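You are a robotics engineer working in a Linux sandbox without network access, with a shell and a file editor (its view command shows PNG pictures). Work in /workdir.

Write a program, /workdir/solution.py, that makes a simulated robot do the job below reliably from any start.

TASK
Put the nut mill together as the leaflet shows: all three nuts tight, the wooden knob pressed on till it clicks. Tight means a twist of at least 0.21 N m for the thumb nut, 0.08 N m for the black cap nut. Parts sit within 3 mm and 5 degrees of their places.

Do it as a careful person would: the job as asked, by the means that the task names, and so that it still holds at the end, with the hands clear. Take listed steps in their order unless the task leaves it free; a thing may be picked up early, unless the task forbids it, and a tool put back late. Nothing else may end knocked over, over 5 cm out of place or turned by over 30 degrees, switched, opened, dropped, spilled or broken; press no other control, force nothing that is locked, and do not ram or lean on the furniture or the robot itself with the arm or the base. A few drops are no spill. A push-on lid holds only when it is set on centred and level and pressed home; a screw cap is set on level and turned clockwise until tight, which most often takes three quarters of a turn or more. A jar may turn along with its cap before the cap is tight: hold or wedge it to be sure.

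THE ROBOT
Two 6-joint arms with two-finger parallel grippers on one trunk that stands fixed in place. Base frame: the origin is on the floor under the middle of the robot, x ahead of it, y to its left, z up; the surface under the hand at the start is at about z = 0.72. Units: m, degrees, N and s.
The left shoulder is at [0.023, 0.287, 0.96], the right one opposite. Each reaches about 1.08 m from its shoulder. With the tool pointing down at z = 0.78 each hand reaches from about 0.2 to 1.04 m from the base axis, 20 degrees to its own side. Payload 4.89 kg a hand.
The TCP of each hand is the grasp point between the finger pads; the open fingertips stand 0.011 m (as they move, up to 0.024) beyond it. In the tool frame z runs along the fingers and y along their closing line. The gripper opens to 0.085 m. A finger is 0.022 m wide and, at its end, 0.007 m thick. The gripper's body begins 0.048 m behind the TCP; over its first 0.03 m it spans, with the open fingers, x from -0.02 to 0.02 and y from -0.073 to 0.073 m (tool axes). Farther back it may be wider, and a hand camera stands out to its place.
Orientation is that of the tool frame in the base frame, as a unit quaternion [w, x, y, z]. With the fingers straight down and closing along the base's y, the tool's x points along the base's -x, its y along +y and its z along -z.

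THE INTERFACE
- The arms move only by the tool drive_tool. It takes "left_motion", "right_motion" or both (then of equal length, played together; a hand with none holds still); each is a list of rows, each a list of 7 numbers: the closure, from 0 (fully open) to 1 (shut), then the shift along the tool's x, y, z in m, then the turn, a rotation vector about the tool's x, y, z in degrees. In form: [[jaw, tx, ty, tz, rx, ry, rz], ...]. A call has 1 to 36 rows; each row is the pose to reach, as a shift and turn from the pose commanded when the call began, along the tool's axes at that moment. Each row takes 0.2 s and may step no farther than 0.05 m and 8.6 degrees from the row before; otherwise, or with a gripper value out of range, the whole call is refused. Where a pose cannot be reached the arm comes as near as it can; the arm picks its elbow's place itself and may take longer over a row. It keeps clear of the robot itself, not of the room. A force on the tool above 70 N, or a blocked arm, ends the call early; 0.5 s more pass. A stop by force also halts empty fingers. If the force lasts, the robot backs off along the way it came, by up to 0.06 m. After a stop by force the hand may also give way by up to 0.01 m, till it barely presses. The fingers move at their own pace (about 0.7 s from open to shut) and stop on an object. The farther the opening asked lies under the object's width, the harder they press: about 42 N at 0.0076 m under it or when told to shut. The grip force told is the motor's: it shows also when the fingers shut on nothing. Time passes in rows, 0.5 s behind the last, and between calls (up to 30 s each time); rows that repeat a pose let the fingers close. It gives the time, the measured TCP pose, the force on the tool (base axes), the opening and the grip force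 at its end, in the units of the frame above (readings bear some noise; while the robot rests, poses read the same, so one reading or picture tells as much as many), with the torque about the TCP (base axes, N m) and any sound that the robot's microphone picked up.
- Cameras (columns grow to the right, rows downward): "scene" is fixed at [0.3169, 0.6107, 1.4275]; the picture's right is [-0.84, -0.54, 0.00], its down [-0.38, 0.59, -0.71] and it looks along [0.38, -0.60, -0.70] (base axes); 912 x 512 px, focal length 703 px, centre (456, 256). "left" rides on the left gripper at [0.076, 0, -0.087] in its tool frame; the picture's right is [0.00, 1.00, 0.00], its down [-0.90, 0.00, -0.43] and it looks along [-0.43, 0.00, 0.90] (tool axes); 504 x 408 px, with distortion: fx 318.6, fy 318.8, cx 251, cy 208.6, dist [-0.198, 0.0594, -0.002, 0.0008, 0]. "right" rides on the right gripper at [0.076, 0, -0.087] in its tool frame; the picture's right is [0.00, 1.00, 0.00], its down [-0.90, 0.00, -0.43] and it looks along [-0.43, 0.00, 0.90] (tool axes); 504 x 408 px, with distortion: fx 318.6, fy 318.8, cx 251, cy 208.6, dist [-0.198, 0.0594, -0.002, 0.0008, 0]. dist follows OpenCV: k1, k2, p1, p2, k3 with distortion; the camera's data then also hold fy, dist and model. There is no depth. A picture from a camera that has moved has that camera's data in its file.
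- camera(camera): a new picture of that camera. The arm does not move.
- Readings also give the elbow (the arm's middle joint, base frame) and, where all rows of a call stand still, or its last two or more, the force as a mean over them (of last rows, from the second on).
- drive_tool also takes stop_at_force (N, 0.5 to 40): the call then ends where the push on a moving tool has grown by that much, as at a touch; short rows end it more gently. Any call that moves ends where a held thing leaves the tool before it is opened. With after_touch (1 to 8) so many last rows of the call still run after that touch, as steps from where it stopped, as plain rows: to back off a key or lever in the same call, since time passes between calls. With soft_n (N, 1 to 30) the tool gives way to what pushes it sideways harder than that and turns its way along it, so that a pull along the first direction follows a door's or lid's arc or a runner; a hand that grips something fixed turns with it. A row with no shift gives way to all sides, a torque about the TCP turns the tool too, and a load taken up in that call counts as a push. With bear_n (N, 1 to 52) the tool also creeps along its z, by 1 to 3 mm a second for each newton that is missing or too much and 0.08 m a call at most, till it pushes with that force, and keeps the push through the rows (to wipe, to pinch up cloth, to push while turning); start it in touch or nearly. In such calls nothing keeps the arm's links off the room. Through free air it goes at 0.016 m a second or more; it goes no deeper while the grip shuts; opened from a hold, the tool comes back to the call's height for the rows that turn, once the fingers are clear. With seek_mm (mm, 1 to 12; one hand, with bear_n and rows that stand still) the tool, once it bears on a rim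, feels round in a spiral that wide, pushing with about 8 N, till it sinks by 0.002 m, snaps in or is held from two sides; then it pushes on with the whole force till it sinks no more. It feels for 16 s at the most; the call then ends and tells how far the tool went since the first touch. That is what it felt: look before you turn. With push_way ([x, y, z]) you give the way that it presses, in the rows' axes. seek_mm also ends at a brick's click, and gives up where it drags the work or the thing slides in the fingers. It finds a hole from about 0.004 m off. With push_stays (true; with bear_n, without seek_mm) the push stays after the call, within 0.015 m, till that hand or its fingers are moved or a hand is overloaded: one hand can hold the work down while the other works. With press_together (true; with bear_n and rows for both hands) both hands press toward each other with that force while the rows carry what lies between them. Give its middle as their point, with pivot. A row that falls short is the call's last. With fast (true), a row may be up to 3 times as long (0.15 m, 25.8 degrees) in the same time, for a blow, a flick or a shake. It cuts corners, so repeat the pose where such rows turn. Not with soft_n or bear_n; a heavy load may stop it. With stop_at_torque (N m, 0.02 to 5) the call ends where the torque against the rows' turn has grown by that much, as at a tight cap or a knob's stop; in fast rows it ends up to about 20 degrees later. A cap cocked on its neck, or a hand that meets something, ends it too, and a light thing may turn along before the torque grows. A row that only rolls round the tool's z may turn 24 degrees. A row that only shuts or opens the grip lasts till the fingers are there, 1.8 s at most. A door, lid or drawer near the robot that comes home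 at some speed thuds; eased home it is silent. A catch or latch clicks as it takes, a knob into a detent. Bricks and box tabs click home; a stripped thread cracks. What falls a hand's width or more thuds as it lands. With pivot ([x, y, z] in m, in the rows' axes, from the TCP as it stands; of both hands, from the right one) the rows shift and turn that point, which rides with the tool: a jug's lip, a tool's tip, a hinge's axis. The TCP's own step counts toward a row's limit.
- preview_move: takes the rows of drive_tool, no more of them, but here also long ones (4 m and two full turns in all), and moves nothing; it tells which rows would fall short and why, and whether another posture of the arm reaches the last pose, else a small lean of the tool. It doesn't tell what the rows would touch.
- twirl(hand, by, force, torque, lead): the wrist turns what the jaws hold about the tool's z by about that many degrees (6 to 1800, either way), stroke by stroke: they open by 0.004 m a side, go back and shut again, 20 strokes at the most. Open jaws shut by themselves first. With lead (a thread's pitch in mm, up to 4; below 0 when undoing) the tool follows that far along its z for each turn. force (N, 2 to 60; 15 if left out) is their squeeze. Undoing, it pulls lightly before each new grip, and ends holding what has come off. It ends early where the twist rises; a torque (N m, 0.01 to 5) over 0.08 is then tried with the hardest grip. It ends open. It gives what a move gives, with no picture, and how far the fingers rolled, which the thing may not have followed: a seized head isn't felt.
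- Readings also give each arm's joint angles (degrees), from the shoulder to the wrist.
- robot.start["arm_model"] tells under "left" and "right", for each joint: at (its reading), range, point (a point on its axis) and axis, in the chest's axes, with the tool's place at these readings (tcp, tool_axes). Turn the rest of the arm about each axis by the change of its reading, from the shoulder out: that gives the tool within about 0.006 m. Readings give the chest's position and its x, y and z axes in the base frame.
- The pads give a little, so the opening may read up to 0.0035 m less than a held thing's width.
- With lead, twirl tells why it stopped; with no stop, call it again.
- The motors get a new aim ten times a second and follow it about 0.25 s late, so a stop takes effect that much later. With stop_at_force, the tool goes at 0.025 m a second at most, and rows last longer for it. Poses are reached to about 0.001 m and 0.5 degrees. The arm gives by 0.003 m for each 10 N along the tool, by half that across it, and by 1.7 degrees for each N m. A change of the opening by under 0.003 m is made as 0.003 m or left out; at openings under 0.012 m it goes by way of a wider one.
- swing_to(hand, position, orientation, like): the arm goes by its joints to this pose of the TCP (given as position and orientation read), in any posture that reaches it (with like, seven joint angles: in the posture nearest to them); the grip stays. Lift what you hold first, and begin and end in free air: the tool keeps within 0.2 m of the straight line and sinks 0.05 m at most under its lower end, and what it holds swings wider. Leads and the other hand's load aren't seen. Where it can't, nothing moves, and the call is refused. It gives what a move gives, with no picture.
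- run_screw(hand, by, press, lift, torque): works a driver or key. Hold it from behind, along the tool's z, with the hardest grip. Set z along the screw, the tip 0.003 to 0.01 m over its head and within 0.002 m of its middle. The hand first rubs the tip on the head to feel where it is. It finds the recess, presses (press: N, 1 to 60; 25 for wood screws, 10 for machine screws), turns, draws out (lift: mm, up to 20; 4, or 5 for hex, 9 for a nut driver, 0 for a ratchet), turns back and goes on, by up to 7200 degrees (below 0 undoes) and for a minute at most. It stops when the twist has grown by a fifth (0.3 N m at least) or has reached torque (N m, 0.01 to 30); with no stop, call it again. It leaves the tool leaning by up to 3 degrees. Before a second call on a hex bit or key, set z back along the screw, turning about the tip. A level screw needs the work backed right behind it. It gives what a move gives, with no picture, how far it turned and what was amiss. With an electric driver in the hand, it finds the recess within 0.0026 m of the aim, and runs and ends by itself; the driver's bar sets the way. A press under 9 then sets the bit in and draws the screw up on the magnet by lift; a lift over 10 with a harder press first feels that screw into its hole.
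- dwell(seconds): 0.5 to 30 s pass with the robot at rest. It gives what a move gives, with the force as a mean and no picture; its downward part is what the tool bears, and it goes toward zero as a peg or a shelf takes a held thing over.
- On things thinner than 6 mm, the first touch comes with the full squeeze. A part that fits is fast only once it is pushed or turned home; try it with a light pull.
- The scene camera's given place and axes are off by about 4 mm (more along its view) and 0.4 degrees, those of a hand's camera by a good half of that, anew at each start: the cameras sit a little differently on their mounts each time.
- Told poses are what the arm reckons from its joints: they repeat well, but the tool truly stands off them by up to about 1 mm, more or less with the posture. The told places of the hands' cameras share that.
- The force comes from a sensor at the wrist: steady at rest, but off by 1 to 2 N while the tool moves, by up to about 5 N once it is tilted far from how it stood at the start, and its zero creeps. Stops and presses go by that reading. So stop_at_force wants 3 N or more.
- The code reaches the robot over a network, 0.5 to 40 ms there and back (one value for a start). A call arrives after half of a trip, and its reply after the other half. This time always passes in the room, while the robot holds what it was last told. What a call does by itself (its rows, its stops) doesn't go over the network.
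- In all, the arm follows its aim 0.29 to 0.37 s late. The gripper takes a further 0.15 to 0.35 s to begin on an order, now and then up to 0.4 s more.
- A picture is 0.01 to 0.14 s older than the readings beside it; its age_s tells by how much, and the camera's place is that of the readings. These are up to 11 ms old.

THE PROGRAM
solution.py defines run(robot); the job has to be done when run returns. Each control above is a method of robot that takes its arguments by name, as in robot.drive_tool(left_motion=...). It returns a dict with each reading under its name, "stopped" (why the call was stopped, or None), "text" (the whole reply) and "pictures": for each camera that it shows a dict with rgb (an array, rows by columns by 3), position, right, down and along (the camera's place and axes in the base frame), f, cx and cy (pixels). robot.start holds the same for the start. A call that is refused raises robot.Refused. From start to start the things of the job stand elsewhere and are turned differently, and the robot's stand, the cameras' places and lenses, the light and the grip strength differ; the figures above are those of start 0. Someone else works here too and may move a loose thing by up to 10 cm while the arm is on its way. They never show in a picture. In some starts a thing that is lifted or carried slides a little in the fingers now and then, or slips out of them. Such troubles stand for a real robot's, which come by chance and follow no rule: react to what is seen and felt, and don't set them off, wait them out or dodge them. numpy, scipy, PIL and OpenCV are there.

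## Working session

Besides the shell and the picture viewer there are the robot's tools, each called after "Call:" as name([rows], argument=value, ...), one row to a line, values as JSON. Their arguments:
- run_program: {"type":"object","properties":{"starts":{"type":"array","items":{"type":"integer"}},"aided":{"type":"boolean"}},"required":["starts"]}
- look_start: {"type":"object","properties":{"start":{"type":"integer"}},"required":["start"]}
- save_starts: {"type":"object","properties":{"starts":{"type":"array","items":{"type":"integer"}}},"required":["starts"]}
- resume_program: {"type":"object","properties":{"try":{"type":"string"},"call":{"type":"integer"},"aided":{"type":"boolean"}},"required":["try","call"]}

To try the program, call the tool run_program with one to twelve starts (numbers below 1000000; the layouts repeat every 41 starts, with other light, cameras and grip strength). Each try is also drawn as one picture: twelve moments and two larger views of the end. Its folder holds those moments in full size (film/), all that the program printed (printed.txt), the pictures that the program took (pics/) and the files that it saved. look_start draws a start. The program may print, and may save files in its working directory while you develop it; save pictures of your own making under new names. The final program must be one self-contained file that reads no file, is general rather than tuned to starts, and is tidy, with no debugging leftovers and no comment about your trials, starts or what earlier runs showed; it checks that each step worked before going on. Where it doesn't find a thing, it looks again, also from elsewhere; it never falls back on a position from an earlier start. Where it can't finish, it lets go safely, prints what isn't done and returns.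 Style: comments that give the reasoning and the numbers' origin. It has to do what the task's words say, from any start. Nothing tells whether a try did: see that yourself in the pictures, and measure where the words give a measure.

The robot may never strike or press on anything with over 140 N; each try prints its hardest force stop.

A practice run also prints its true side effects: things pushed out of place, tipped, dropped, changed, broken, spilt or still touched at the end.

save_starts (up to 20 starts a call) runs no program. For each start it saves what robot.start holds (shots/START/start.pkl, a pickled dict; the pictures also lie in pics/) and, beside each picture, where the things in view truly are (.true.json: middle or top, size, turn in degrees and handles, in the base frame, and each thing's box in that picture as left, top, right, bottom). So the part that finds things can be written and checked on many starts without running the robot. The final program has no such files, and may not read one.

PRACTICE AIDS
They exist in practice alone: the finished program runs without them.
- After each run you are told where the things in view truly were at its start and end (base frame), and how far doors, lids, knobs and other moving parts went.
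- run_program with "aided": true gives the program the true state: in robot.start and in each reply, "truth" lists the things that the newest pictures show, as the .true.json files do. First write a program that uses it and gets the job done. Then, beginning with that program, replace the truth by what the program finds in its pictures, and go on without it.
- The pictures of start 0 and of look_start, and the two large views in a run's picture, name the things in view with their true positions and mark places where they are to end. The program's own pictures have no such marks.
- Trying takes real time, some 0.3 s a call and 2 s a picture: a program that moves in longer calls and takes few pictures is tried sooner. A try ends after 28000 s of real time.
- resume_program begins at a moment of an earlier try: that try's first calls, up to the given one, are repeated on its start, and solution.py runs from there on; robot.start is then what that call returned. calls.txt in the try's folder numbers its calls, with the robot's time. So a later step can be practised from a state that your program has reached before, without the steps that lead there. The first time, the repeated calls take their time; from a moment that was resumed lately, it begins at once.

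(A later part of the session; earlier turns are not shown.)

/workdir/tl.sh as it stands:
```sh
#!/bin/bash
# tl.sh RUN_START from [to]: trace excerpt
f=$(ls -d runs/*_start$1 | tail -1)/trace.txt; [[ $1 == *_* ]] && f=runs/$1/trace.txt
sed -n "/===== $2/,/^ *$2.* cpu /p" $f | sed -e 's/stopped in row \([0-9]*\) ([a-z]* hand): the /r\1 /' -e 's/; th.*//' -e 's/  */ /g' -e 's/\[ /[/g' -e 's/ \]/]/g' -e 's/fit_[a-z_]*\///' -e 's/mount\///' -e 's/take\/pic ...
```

View /workdir/v/a.png

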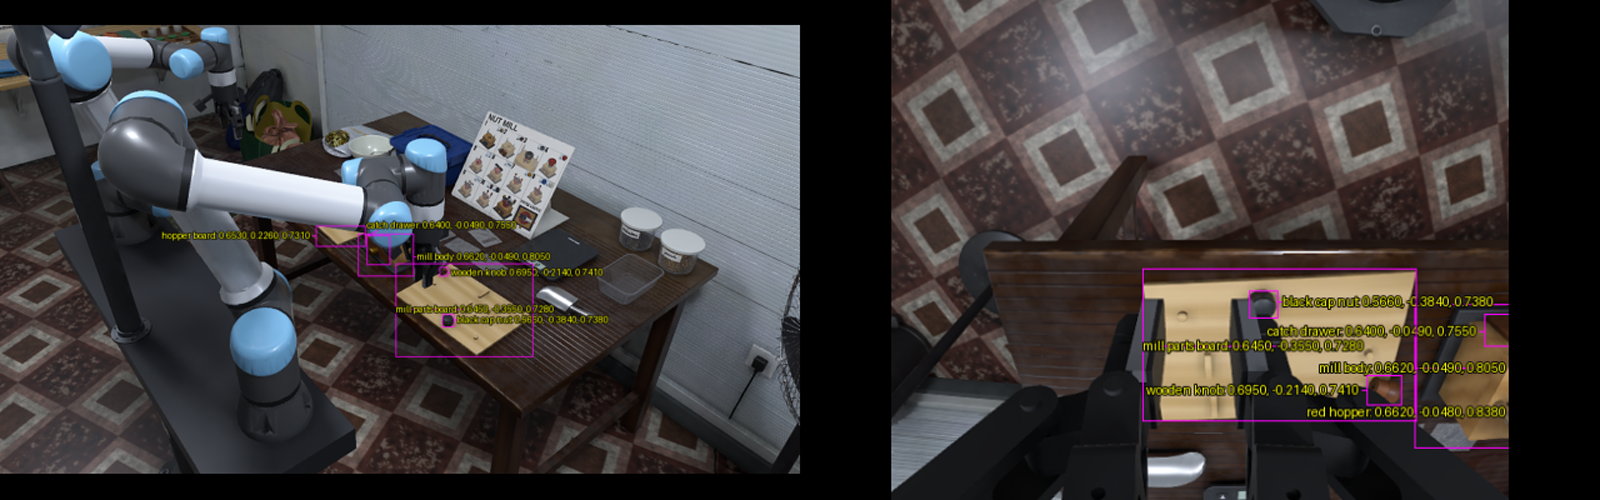

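```bash
cd /workdir && for s in 233 237; do echo == $s; ./tl.sh $s "knob" 200 | grep "insert/slide\|reload\|PLAN\|TROUBLE\|let_go/set\|best knob\|best crank refit\|press\|load knob\|fit knob\|settle" | sed 's/stopped in row//; s/Mz [-0-9.]*//; s/insert\///' | cut -c1-135 | tail -48; done
```

```text
== 233
 settle knob [154, 155] score 0.58 [146. 79.9 18.] ERR [-0.5 -0.3 0.2] tilt 59/60
 settle knob [154, 155] score 0.58 [146. 79.9 18.] ERR [-0.5 -0.3 0.2] tilt 59/60
 PLAN knob right cost 2.0/0.9 width 28 lean 1 -> 61 grip [-12.9 0. 33.4]
 fit knob pick [156] score 0.53 moved [-0.1 0.2 0.] 0.0d ERR [-0.6 -0.2 0.2] tilt 59/60
 load knob 157 score 0.28 moved [-0.1 -0.5 -0.] ERR [-0.4 0.3 0.2] tilt 59/61
 reload knob 158 score 0.07/0.17 moved [0. 0. 0.] 0.0d ERR [0.8 -0.1 0.1] tilt 1/5
1495.9 r [97.8 -9.5 231.1] off [-0.1 -1.3 15.5] 0.4d F [-0.1 -2.3 1.8]  gap 27.5 slide STOP r14 force on the tool 
1505.2 r [94.8 -8.1 222.5] off [1.4 3. -8.6] 1.4d F [0.5 -1.3 2.7]  gap 27.5 slide/press STOP  3 (right hand): it sank and bears again,
1506.5 r [95.1 -8.2 222.4] off [-0.1 -0.5 6.8] 0.5d F [0.4 -0.4 2.3]  gap 27.5 slide STOP r3 force on the tool 
 reload knob 159 score 0.04/0.13 moved [0. 0. 0.] 0.0d ERR [1.8 0.8 -1.3] tilt 2/12
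1509.5 r [95.9 -7.3 253.] off [0.8 0.1 -1.] 0.7d F [0.1 -0.6 -0.7]  gap 27.5 slide 
 reload knob 160 score 0.04/0.16 moved [0. 0. 0.] 0.0d ERR [2. 1.4 -0.7] tilt 2/12
1514.8 r [98.7 -14.1 230.5] off [-0.4 -1.1 16.1] 0.2d F [0.2 -0.3 2.4]  gap 27.5 slide STOP r14 force on the tool 
1532.1 r [98.5 -13.7 227.2] off [0.4 0.2 -3.3] 0.8d F [0. -3.3 8.1]  gap 27.3 slide/press {'the right tool went since the first touch':
1533.4 r [98. -13.4 227.6] off [0.2 -0.1 13.2] 0.9d F [-0.1 -1.7 3.9]  gap 27.3 slide STOP r4 force on the tool 
1545.9 r [94.1 -14.2 219.9] off [-0.8 3.9 -7.7] 1.7d F [0.7 -1.4 1.9]  gap 27.3 slide/press STOP  3 (right hand): it sank and bears aga
1547.2 r [94.4 -14.2 219.6] off [-0. -0.5 5.] 0.4d F [0.3 -0.3 2.6]  gap 27.3 slide STOP r2 force on the tool 
 reload knob 161 score 0.03/0.08 moved [0. 0. 0.] 0.0d ERR [1.9 1.5 -4.] tilt 3/11
1550.3 r [94.8 -13.9 252.1] off [0.4 0.9 -0.9] 0.3d F [0.1 -1. -0.8]  gap 27.3 slide 
 reload knob 162 score 0.04/0.09 moved [0. 0. 0.] 0.0d ERR [2. 1.5 -3.2] tilt 3/12
1556.0 r [96.3 -22.5 228.2] off [-0.4 -0.8 13.6] 0.2d F [0.2 -0.4 2.]  gap 27.3 slide STOP r15 force on the tool 
1573.2 r [97.3 -22.6 223.8] off [-0.1 -1. -4.4] 1.8d F [0.3 -0.7 8.4]  gap 27.3 slide/press {'the right tool went since the first touch
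1574.6 r [96.6 -22.1 224.2] off [0.5 0.3 9.7] 1.1d F [-0.3 -0.8 4.1]  gap 27.3 slide STOP r4 force on the tool 
 reload knob 163 score 0.03/0.07 moved [0. 0. 0.] 0.0d ERR [1.6 1.3 -5.5] tilt 3/8
1577.3 r [97.9 -22.6 251.1] off [0.1 0.8 -1.4] 0.7d F [0.1 -0.9 -1.3]  gap 27.3 slide 
TROUBLE the knob doesn't go in insert
1590.9 r [143.3 73.6 36.2] off [-1. -0.5 -0.] 0.0d F [-0.6 -0.2 -0.9]  gap 40.0 recover/put_down/let_go/set_jaws 
 settle knob [166, 167] score 0.48 [144.5 79.1 18.6] ERR [-0.4 -0.2 0.7] tilt 60/60
 settle knob [166, 167] score 0.49 [144.5 79.1 18.6] ERR [-0.4 -0.2 0.7] tilt 60/60
 PLAN knob right cost 1.9/0.9 width 28 lean 0 -> 59 grip [-12.9 0. 33.4]
 fit knob pick [168] score 0.54 moved [0.2 0.1 0.] 0.0d ERR [-0.2 -0.1 0.7] tilt 60/60
 load knob 169 score 0.34 moved [0.1 0.5 -0.] ERR [-0.4 0.3 0.7] tilt 60/60
 reload knob 170 score 0.16/0.18 moved [0. -0.1 -0.] 0.0d ERR [0.1 -0.1 0.7] tilt 1/1
1628.7 r [100.5 -2.1 231.1] off [0.2 -0.6 14.8] 0.1d F [0.5 -0.5 3.]  gap 27.5 slide STOP r15 force on the tool 
1636.9 r [97.2 -3.1 220.5] off [-1. 3.2 -10.6] 0.4d F [0.5 -0.8 0.9]  gap 27.5 slide/press STOP  3 (right hand): it sank and bears agai
1638.1 r [98.2 -2.4 219.3] off [0.7 -1.1 2.9] 0.2d F [0.6 -2.4 8.7]  gap 27.5 slide 
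 reload knob 171 score 0.13/0.21 moved [-0.9 0.2 -0.6] 1.3d ERR [0. -0.3 1.1] tilt 1/3
1640.8 r [98.1 -2.5 219.1] off [0.6 -1. 2.7] 0.1d F [0.3 -0.8 0.8]  gap 40.0 let_go/set_jaws 
 best knob shown [172] score 0.32 moved [-0.3 0.3 1.6] 1.2d ERR [0.9 -0.6 0.8] tilt 2/3
1654.7 r [90.5 -5.9 241.2] off [0.7 -0.8 -2.4] 0.5d F [-0.9 -0.8 11.6]  gap 0.0 press {'heard': 'snap'}
== 237
 settle knob [159, 160] score 0.53 [145.6 43.7 20.5] ERR [-0.4 0.4 0.7] tilt 83/84
 settle knob [159, 160] score 0.53 [145.5 43.7 20.5] ERR [-0.4 0.4 0.7] tilt 83/84
 PLAN knob right cost 6.4/4.4 width 28 lean 36 -> 60 grip [-22.8 0. 32.2]
 fit knob pick [161] score 0.54 moved [0.2 -0.2 -0.] 0.0d ERR [-0.2 0.2 0.7] tilt 83/84
 load knob 162 score 0.33 moved [0.1 -0.4 0.1] ERR [-0.8 0.4 0.9] tilt 83/83
TROUBLE test drop of the knob carry
1503.2 r [147.9 27.8 78.1] off [0. -0. 0.] 0.0d F [1.4 2. 0.]  gap 34.0 recover/let_go/set_jaws 
 settle knob [171, 172] score 0.49 [146.8 52.8 19.9] ERR [0.3 0.5 0.2] tilt 82/82
 settle knob [171, 172] score 0.49 [146.8 52.7 20.] ERR [0.3 0.5 0.3] tilt 82/82
 PLAN knob right cost 1.4/1.1 width 28 lean 8 -> 5 grip [-14.9 0. 26.]
 fit knob pick [173] score 0.46 moved [0.3 -0.1 0.] 0.0d ERR [0.5 0.3 0.3] tilt 82/82
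 load knob 174 score 0.27 moved [0.1 -0.2 -0.] ERR [-0.2 0.4 0.3] tilt 82/82
1582.3 r [-179.7 -58.5 36.1] off [0. 0.1 0.] 0.0d F [1.2 0.3 0.5]  gap 39.5 take/set_aside/put_down/let_go/set_jaws 
 settle knob [175, 176] score 0.57 [-176.5 -52. 20.3] ERR [-0.3 -0.2 0.1] tilt 84/85
 settle knob [175, 176] score 0.57 [-176.5 -52. 20.3] ERR [-0.3 -0.2 0.1] tilt 83/85
 PLAN knob right cost 2.2/1.0 width 28 lean 53 -> 30 grip [-12.6 0. 35.9]
 fit knob pick [177] score 0.62 moved [-0.1 0.3 -0.] 0.0d ERR [-0.3 0.1 0.1] tilt 83/85
 load knob 178 score 0.42 moved [0. -0.7 0.1] ERR [0.1 0.7 0.1] tilt 83/85
 reload knob 179 score 0.27/0.29 moved [-0.1 -0. -0.1] 0.0d ERR [-0.6 0.9 0.4] tilt 1/1
1626.9 r [98.3 12.3 233.7] off [1.4 -1.6 14.8] 0.2d F [1.2 -1.3 3.7]  gap 27.5 slide STOP r14 force on the tool 
1644.1 r [98.2 11.6 231.3] off [-0.7 0.1 -2.4] 0.5d F [1.2 0.1 8.5]  gap 27.5 slide/press {'the right tool went since the first touch':
1645.3 r [98.4 11.9 231.7] off [0.3 -0.6 12.8] 1.0d F [1.1 0.3 5.1]  gap 27.5 slide STOP r4 force on the tool 
1662.4 r [99.1 11.6 229.1] off [-0.3 -0.7 -2.6] 2.6d F [1.4 -1. 9.2]  gap 27.2 slide/press {'the right tool went since the first touch'
1663.6 r [98.8 11.9 228.4] off [0.3 -0. 9.6] 1.2d F [1.5 -1.7 4.5]  gap 27.2 slide STOP r4 force on the tool 
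 reload knob 180 score 0.05/0.15 moved [0. 0. 0.] 0.0d ERR [0.3 1. -2.2] tilt 2/16
1666.4 r [99.4 10.8 253.6] off [-0.8 0.5 -1.1] 0.3d F [1.7 -0.2 0.8]  gap 27.2 slide 
 reload knob 181 score 0.06/0.24 moved [-1.7 0.2 -2.8] 0.1d ERR [0.8 0.8 1.3] tilt 2/16
1671.9 r [99.7 -0.9 231.3] off [0.3 -1.2 16.9] 0.5d F [1.6 0.2 3.4]  gap 27.2 slide STOP r15 force on the tool 
1681.7 r [98.8 1.4 222.5] off [2.3 0.9 -8.8] 0.7d F [1.6 0.4 3.8]  gap 27.2 slide/press STOP  3 (right hand): it sank and bears again, 
1682.9 r [98.8 1.7 222.4] off [0.3 -0.4 8.] 0.6d F [1.9 1.5 4.6]  gap 27.2 slide STOP r3 force on the tool 
 reload knob 182 score 0.14/0.17 moved [0. 0. 0.] 0.0d ERR [-0. 1. 1.3] tilt 3/11
1685.6 r [100. 1.2 248.6] off [-0.2 0.1 -0.7] 0.7d F [1.6 -0.6 1.]  gap 27.2 slide 
 reload knob 183 score 0.17/0.23 moved [0.2 0.3 0.1] 0.0d ERR [-0.2 0.5 1.4] tilt 3/11
1690.6 r [101.2 -2. 230.8] off [0.1 -1.6 16.3] 0.1d F [1.8 -0.3 4.1]  gap 27.2 slide STOP r12 force on the tool 
1695.1 r [98.7 0.2 222.4] off [2.2 2.5 -8.4] 0.2d F [1.7 -0.4 3.7]  gap 27.2 slide/press STOP  3 (right hand): it sank and bears again,
1696.3 r [99.1 0.6 222.2] off [0.4 -0.7 7.7] 0.4d F [1.8 -0.1 4.2]  gap 27.2 slide STOP r3 force on the tool 
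 reload knob 184 score 0.18/0.19 moved [0.2 0.3 0.1] 0.0d ERR [0.3 0.9 0.7] tilt 3/11
1698.4 r [99. -0.6 221.3] off [-1.2 0.1 -0.9] 0.0d F [1.7 -0.2 1.6]  gap 39.5 let_go/set_jaws 
 best knob shown [185] score 0.25 moved [-0.8 -0.4 2.5] 1.7d ERR [1.7 -0.9 3.3] tilt 3/3
1711.7 r [88.9 -7.3 240.9] off [0.4 0.7 -3.9] 0.6d F [0.6 0.5 11.3]  gap 0.0 press 
1713.9 r [90.5 -7.2 239.6] off [0.1 -1.6 -1.3] 0.1d F [1.3 -2. 19.1]  gap 0.0 press {'heard': 'snap'}
```

```bash
cd /workdir && for f in runs/02[1-4]*/trace.txt; do n=$(basename $(dirname $f)); awk -v n=$n '/===== knob/{on=1} /===== shaft cen/{on=0} on&&/PLAN knob/{P=$0; match(P,/cost.*/); P=substr(P,RSTART); done=0} on&&/reload knob/&&!done{match($0,/score [0-9./]*/); s=substr($0,RSTART,RLENGTH); match($0,/ERR.*/); R=s" "substr($0,RSTART)} on&&/insert\/slide/&&!/view/&&!done{match($0,/off \[[^]]*\]/); o=substr($0,RSTART,RLENGTH); print n,P,R,o,($0~/STOP/?"STOP":""); done=1}' $f; done | sed 's/  */ /g; s/_start/ /; s/width 28//'
```

```text
021 120 cost 2.4/1.3  lean 22 -> 58 grip [-15.5 0. 34.9] score 0.21/0.23 ERR [ 0.1 -0.1 0. ] tilt 2/3 off [0.9 0.4 2.7] 
021 82 cost 6.3/4.4  lean 35 -> 60 grip [-22.8 0. 32.2] score 0.20/0.23 ERR [ 0.8 -1.4 0.6] tilt 0/2 off [ 0.2 -0.6 2. ] 
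021 88 cost 2.0/1.0  lean 52 -> 28 grip [-12.6 0. 35.9] score 0.34/0.35 ERR [0.2 0.2 0.5] tilt 2/2 off [ 0.2 -0.5 1.2] 
021 89 cost 2.1/1.1  lean 37 -> 44 grip [14.8 0. 32.3] score 0.32/0.37 ERR [0.7 0.8 0. ] tilt 1/2 off [ 0.6 -0.4 13. ] STOP
021 92 cost 2.9/1.5  lean 38 -> 44 grip [16.9 0. 34.4] score 0.53/0.62 ERR [-0.6 0.2 -2.1] tilt 1/1 off [-0. 0.1 -0.2] 
021 96 cost 2.8/1.2  lean 21 -> 60 grip [-15.9 0. 28.2] score 0.17/0.31 ERR [-1.1 -0.6 -1.2] tilt 1/1 off [-0.2 -0.3 2. ] 
022 124 cost 3.2/1.6  lean 25 -> 61 grip [-18.5 0. 29.7] score 0.26/0.27 ERR [-0.6 -0. 0.6] tilt 1/2 off [ 0. -0.1 1.7] 
022 125 cost 2.6/1.1  lean 58 -> 46 grip [-14.8 0. 32.3] score 0.23/0.25 ERR [-0.6 -0.2 0.6] tilt 1/1 off [ 0.2 -0.2 2.2] 
022 127 cost 2.2/1.0  lean 53 -> 30 grip [-12.6 0. 35.9] score 0.24/0.27 ERR [ 0.4 -0.1 0.7] tilt 1/2 off [ 0.8 -1.6 13.2] STOP
022 128 cost 2.2/1.0  lean 51 -> 30 grip [12.6 0. 35.9] score 0.38/0.49 ERR [-0.2 -0.5 -0.8] tilt 2/3 off [ 0. -0.3 1. ] 
022 134 cost 3.7/1.9  lean 24 -> 59 grip [-19.8 0. 30.5] score 0.27/0.28 ERR [ 0.1 -0.2 0.8] tilt 1/2 off [0.2 0.1 2.2] 
022 141 cost 2.2/1.1  lean 38 -> 44 grip [14.8 0. 32.3] score 0.39/0.41 ERR [ 0.1 -1.1 -0. ] tilt 3/2 off [ 1.3 -0.4 1. ] 
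022 146 cost 2.2/1.1  lean 38 -> 46 grip [-14.8 0. 32.3] score 0.06/0.16 ERR [-0.8 1.1 -0.2] tilt 27/4 off [ 0.2 -1.3 19.2] STOP
022 154 cost 2.2/1.0  lean 53 -> 30 grip [-12.6 0. 35.9] score 0.30/0.30 ERR [0.2 0.2 0.6] tilt 1/1 off [0.6 0.4 2.8] 
022 160 cost 2.8/1.2  lean 38 -> 43 grip [12.6 0. 38.6] score 0.30/0.36 ERR [ 0.2 0.1 -0.1] tilt 2/2 off [ 0.4 -0.2 -0. ] 
022 163 cost 3.1/1.5  lean 40 -> 44 grip [16.9 0. 34.4] score 0.44/0.51 ERR [ 0.2 -0.4 -2.2] tilt 1/1 off [0.2 0. 0.2] 
023 176 cost 3.7/2.2  lean 39 -> 45 grip [-16.9 0. 34.4] score 0.23/0.26 ERR [-0.4 1.3 1.6] tilt 0/4 off [ 0.8 -0.5 14.1] STOP
024 213 cost 1.5/0.9  lean 42 -> 14 grip [-9.6 0. 38.8] score 0.45/0.46 ERR [ 0.4 -0.3 -0.7] tilt 1/2 off [-0. -0.7 1.7] 
024 214 cost 2.3/1.1  lean 38 -> 45 grip [-14.8 0. 32.3] score 0.16/0.18 ERR [0.6 1. 1.1] tilt 1/1 off [ 0.7 -0.4 1.9] 
024 218 cost 2.0/1.0  lean 50 -> 30 grip [12.6 0. 35.9] score 0.39/0.44 ERR [ 0.7 -0.3 1.1] tilt 0/2 off [-0.1 -0.6 13.2] STOP
024 233 cost 2.0/0.9  lean 1 -> 61 grip [-12.9 0. 33.4] score 0.07/0.17 ERR [ 0.8 -0.1 0.1] tilt 1/5 off [-0.1 -1.3 15.5] STOP
024 233 cost 1.9/0.9  lean 0 -> 59 grip [-12.9 0. 33.4] score 0.16/0.18 ERR [ 0.1 -0.1 0.7] tilt 1/1 off [ 0.2 -0.6 14.8] STOP
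024 235 cost 2.1/1.0  lean 52 -> 30 grip [-12.6 0. 35.9] score 0.23/0.24 ERR [-0.5 0.1 1.1] tilt 0/0 off [-0.1 -0.2 2. ] 
024 237 cost 2.2/1.0  lean 53 -> 30 grip [-12.6 0. 35.9] score 0.27/0.29 ERR [-0.6 0.9 0.4] tilt 1/1 off [ 1.4 -1.6 14.8] STOP
024 238 cost 2.7/1.1  lean 39 -> 46 grip [14.8 0. 32.3] score 0.32/0.47 ERR [ 1. 0.1 -0. ] tilt 2/1 off [-0.2 -0.6 1. ] 
024 240 cost 2.2/1.1  lean 37 -> 44 grip [14.8 0. 32.3] score 0.33/0.47 ERR [-0.1 -0.3 -1.1] tilt 1/2 off [-0.2 -0.5 -0. ] 
024 241 cost 3.4/1.8  lean 40 -> 45 grip [-17.9 0. 35.5] score 0.32/0.33 ERR [0.8 0.7 1. ] tilt 0/1 off [0.5 0.1 1.3] 
```

```bash
cd /workdir && ls && wc -l src/*.py
```

```text
__pycache__
build.sh
colours.pkl
dev
devlib.py
e1.py
e2.py
ed.py
lint.py
m1.log
meas.py
mem.log
memlog.sh
mock.py
mock_old.py
mont.py
par.sh
pics
runs
s55.py
shots
solution.py
src
src_021
src_022
src_023
src_024
start0
t1.py
t10.py
t11.py
t12.py
t13.py
t14.py
t15.py
t16.py
t17.py
t2.py
t20.py
t21.py
t3.py
t30.py
t31.py
t32.py
t33.py
t34.py
t35.py
t36.py
t37.py
t38.py
t39.py
t4.py
t40.py
t41.py
t42.py
t43.py
t44.py
t45.py
t46.py
t47.py
t48.py
t49.py
t5.py
t50.py
t51.py
t52.py
t53.py
t54.py
t55.py
t56.py
t57.py
t58.py
t59.py
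t6.py
t60.py
t61.py
t62.py
t63.py
t64.py
t65.py
t66.py
t67.py
t68.py
t69.py
t7.py
t8.py
t9.py
tl.sh
tr.py
v
vl.py
   357 src/10_solids.py
    84 src/20_shapes.py
   262 src/30_vision.py
   268 src/35_search.py
   137 src/40_arms.py
   129 src/50_room.py
   164 src/60_grips.py
   257 src/70_bench.py
   380 src/80_handling.py
   396 src/90_job.py
  2434 total
(28 Dec 19:00) 90_job.py updated; batch 021 = aided 82,85,88,89,92,96,104,111,120,121
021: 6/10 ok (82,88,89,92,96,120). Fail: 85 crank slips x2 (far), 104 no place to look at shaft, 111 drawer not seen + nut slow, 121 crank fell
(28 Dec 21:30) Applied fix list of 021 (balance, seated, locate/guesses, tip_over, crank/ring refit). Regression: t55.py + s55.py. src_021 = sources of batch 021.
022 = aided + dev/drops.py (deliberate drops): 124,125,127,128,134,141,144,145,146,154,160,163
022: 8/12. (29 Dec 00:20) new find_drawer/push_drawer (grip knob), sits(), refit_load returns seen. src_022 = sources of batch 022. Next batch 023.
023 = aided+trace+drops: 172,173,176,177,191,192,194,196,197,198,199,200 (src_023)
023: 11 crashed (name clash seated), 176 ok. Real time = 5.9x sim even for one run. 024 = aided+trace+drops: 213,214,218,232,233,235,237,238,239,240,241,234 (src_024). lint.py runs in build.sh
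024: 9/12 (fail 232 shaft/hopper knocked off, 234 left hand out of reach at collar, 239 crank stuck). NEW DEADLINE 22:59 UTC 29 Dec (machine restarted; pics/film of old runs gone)
```

```bash
cd /workdir && cat src/60_grips.py
```

```text
# ---------------------------------------------------------------- choosing a grip

# Two opposite faces that the pads can press on. `at` has its y along the closing line; `patch` is the
# rectangle (x0, x1, z0, z1) that they may touch and `aims` the spots (x, z) in it to aim for, in mm.
Pinch = collections.namedtuple("Pinch", "at width patch aims cost")


def across(width, bottom, top, spin=0):
    """A pinch across a round part, where the pads touch it along a line."""
    return Pinch(turn(Z, spin), width, (0, 0, bottom, top), [(0, (bottom + top) / 2)], 0)


def end_to_end(height, radius):
    return Pinch(shift(z=height / 2 * MM) @ turn(X, 90), height, (-radius, radius, -radius, radius), [(0, 0), (0, radius / 2)], 1.5)


LOOSE = 5  # a grip of this cost carries a part, but doesn't hold it against a push

PINCHES = {
    DRAWER: [Pinch(shift(y=-58.2 * MM), 8, (-50, 50, 10, 45), [(x, 38) for x in (-28, 0, 28)], 0)]
    + [Pinch(turn(Z, spin) @ shift(y=43 * MM), 4, (-50, 50, 10, 40), [(x, 33) for x in (-36, 0, 36)], 1) for spin in (90, -90)],
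    # The ring is best held where the fingers don't hide its lugs.
    RING: [across(58, 12, 22.3, spin)._replace(cost=np.cos(np.radians(spin)) ** 2) for spin in range(0, 180, 18)],
    HOPPER: [Pinch(shift(y=48.5 * MM), 4.4, (-10, 10, 42, 52), [(0, 47)], 0), across(66.8, 0, 11.5)._replace(cost=LOOSE)],
    SHAFT: [Pinch(np.eye(4), 12, (0, 0, 42, 116), [(0, z) for z in range(60, 111, 10)], 0)],
    BRIDGE: [Pinch(np.eye(4), 32, (-68, 68, 0, 8), [(x, 4) for x in (-36, -18, 0, 18, 36)], 0)],
    NUT: [across(29.6, 4.2, 15), end_to_end(15, 7)],
    BUSH: [across(27.4, 7.4, 17.4), end_to_end(17.4, 7)],
    COLLAR: [across(24, 0, 12), end_to_end(12, 9)],
    CRANK: [Pinch(np.eye(4), 28 - max(0, x - 11) * 8 / 85, (0, 85, 0, 12), [(x, 6)], 0) for x in (12, 24, 36, 48, 60)]
    + [Pinch(shift(85 * MM) @ turn(Z, spin), 7.8, (0, 0, 12, 27), [(0, 21)], LOOSE) for spin in range(0, 180, 30)],
    CAP: [across(29.5, 0, 13), end_to_end(21, 7)],
    KNOB: [across(28.2, 21, 31), end_to_end(36.1, 7)],
}
# Where the long parts are best held: the farther from there, the more they twist in the grip. The shaft
# balances there; the crank balances at 40 mm, but it is its hub that has to bear a push.
BALANCE = {SHAFT: (0, 0, 50), CRANK: (33, 0, 6)}

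# The tool's pose in the part's frame, the gap when it holds, and the opening to come and go with.
Grip = collections.namedtuple("Grip", "cost pose width opening")


@functools.cache
def grips(shape):
    """All ways to hold a shape, the firmest first."""
    def room(poses, gap_mm):
        return np.concatenate([clearance(placed(some, hand_balls(gap_mm)), [Thing(shape, np.eye(4))], 3 * MM, -np.inf)
                               for some in np.array_split(poses, 1 + len(poses) // 200)])

    found = []
    balance = np.array(BALANCE[shape]) * MM if shape in BALANCE else shape.middle
    for pinch in PINCHES[shape]:
        x0, x1, z0, z1 = pinch.patch
        patch = np.array([(x, 0, z) for x in np.arange(x0, x1 + 0.1) for z in np.arange(z0, z1 + 0.1)]) * MM
        width, tip = pinch.width * MM, fingertip(pinch.width * MM)
        if shape.folds == 0 and x0 == x1:
            ways = [(lean, 0) for lean in range(-165, 181, 15)]
        else:
            ways = itertools.product(range(-60, 61, 15) if pinch.at[2, 2] else (0,), (0, 180))
        tools, costs = [], []
        spots = list(itertools.product((-6, 0, 6), (1, 3, 4.5, 6, 9, 12, 15)))
        if x0 == x1 and z1 - z0 < 14:  # leaning fingers reach a low part only with their corners
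            spots += itertools.product((-8.5, 8.5), (2, 3))
        for (lean, flip), (x, z), (aside, deep) in itertools.product(ways, pinch.aims, spots):
            tool = (shift(x * MM, 0, z * MM) @ turn(Y, lean) @ turn(Z, flip) @ DOWN @ shift(-aside * MM, 0, deep * MM - tip))
            touch = apply(inverse(tool), patch)
            touch = touch[(abs(touch[:, 0]) < 10.5 * MM) & (touch[:, 2] < tip - 0.4 * MM)]
            spread = np.linalg.norm(np.ptp(touch, axis=0)) / MM if len(touch) else 0
            if spread >= 5:
                centre = touch.mean(0)
                lever = np.linalg.norm(apply(pinch.at @ tool, centre) - balance)
                # Firm: a long contact, well up the pad and in its middle, near the point of balance.
                costs.append(pinch.cost + max(0, 11 - spread) / 4 + max(0, 8 - (tip - centre[2]) / MM) / 5
                             + (centre[0] / (10 * MM)) ** 2 + lever / 0.06 + min(abs(lean), 90) / 120)
                tools.append(pinch.at @ tool)
        tools = np.array(tools)
        # Nothing else of the part may be in the fingers' way as they come and as they close.
        shut = room(tools, round(pinch.width + 1.5)) > 0
        for spare, cost in ((12, 0), (6, 0.7)):
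            opening = max(14, round(pinch.width + spare))
            free = np.minimum(room(tools, opening), room(tools @ shift(z=-0.015), opening)) > 1.5 * MM
            found += [Grip(costs[k] + cost, tools[k], width, opening * MM) for k in np.flatnonzero(shut & free)]
    return sorted(found, key=lambda grip: grip.cost)


def alike(shape, pose):
    """All poses (of a round shape: every 15 degrees) in which the shape fills the same space."""
    if shape.folds == 0 and abs(pose[2, 2]) < 0.999:  # start with its y level, as fingers close best
        pose = pose @ turn(Z, np.degrees(np.arctan2(pose[2, 1], pose[2, 0])))
    poses = [pose @ turn(Z, spin) for spin in np.arange(0, 360, 360 / (shape.folds or 24))]
    if shape is COLLAR:
        poses += [pose @ about(shape.middle, turn(Y, 180)) for pose in poses]
    return np.array(poses)


def strain(side, tools, gaps, things):
    """For each tool pose: how awkward it is (lean, joints near their ends, little room), or infinity."""
    shape, tools = tools.shape[:-2], tools.reshape(-1, 4, 4)
    room, lean = posture(side, tools)[0], leaning(tools)
    cost = np.where((room > 4) & (lean < 63), 0.5 * (lean / 45) ** 2 + np.maximum(0, 16 - room) / 16, np.inf)
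    free = np.full(len(tools), 5 * MM)
    # A few of the hand's balls rule out most poses; only the rest are tried with all of them.
    for stride, gap in [(9, gaps[0])] + [(1, gap) for gap in gaps]:
        live = np.flatnonzero(np.isfinite(cost) & (free > TOUCHING))
        for some in np.array_split(live, 1 + len(live) // (200 * stride)) if len(live) else ():
            free[some] = np.minimum(free[some], clearance(arm_balls(side, tools[some], gap, stride=stride), things, 5 * MM))
    return np.where(free > TOUCHING, cost + (5 * MM - free) / (6 * MM), np.inf).reshape(shape)


TOUCHING = 1.2 * MM  # the tool stands off its told pose by about 1 mm
STANDOFF = shift(z=-0.06)  # from so far back along the fingers the camera sees the part beyond them


class Station:
    """A place where a part is taken or left, and what is in the way there.

    ways: for each way in which the part may stand there, the poses that lead to it; the last is the place itself."""

    def __init__(self, ways, things):
        self.ways, self.things, self.known = ways, things, {}

    def strains(self, arm, choice):
        """For each grip and each way: the strain on this arm."""
        def gaps(grip):
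            return grip.opening, grip.width

        new = sorted((grip for grip in choice if (arm, id(grip)) not in self.known), key=gaps)
        for both, group in itertools.groupby(new, gaps):
            group = list(group)
            tools = self.ways @ np.array([grip.pose for grip in group])[:, None, None]
            costs = strain(arm.side, tools, both, self.things).max(2)
            costs[posture(arm.side, tools[:, :, -1] @ STANDOFF)[0].reshape(costs.shape) < 2] = np.inf
            self.known.update({(arm, id(grip)): cost for grip, cost in zip(group, costs)})
        return [self.known[arm, id(grip)] for grip in choice]


def station_at(shape, pose, things):
    return Station(alike(shape, pose)[:, None], things)


# `start` is the pose in which the part is taken, `way` the poses that lead to its goal.
Plan = collections.namedtuple("Plan", "cost arm grip start way")


def plans(arms, choice, source, goal):
    """Ways to bring a part from one station to another with one of these grips, about in the order of their cost."""
    queue, count = [], itertools.count()
    for first in range(0, len(choice), 40):
        for arm in arms:
            batch = choice[first:first + 40]
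            for station in sorted((source, goal), key=lambda station: -len(station.known)):
                batch = [grip for grip, cost in zip(batch, station.strains(arm, batch)) if np.isfinite(cost.min())]
            for grip, take, leave in zip(batch, source.strains(arm, batch), goal.strains(arm, batch)):
                for k in np.argsort(take)[:3]:
                    tool = source.ways[k, -1] @ grip.pose
                    roll = turned_from(goal.ways[:, -1] @ grip.pose, tool) + turned_from(arm.aim, tool)
                    total = grip.cost + take[k] + leave + roll / 900
                    if np.isfinite(total.min()):
                        plan = Plan(total.min(), arm, grip, source.ways[k, -1], goal.ways[np.argmin(total)])
                        heapq.heappush(queue, (plan.cost, next(count), plan))
        while queue and (first + 40 >= len(choice) or queue[0][0] < choice[first + 40].cost + 1.2):
            yield heapq.heappop(queue)[2]
```

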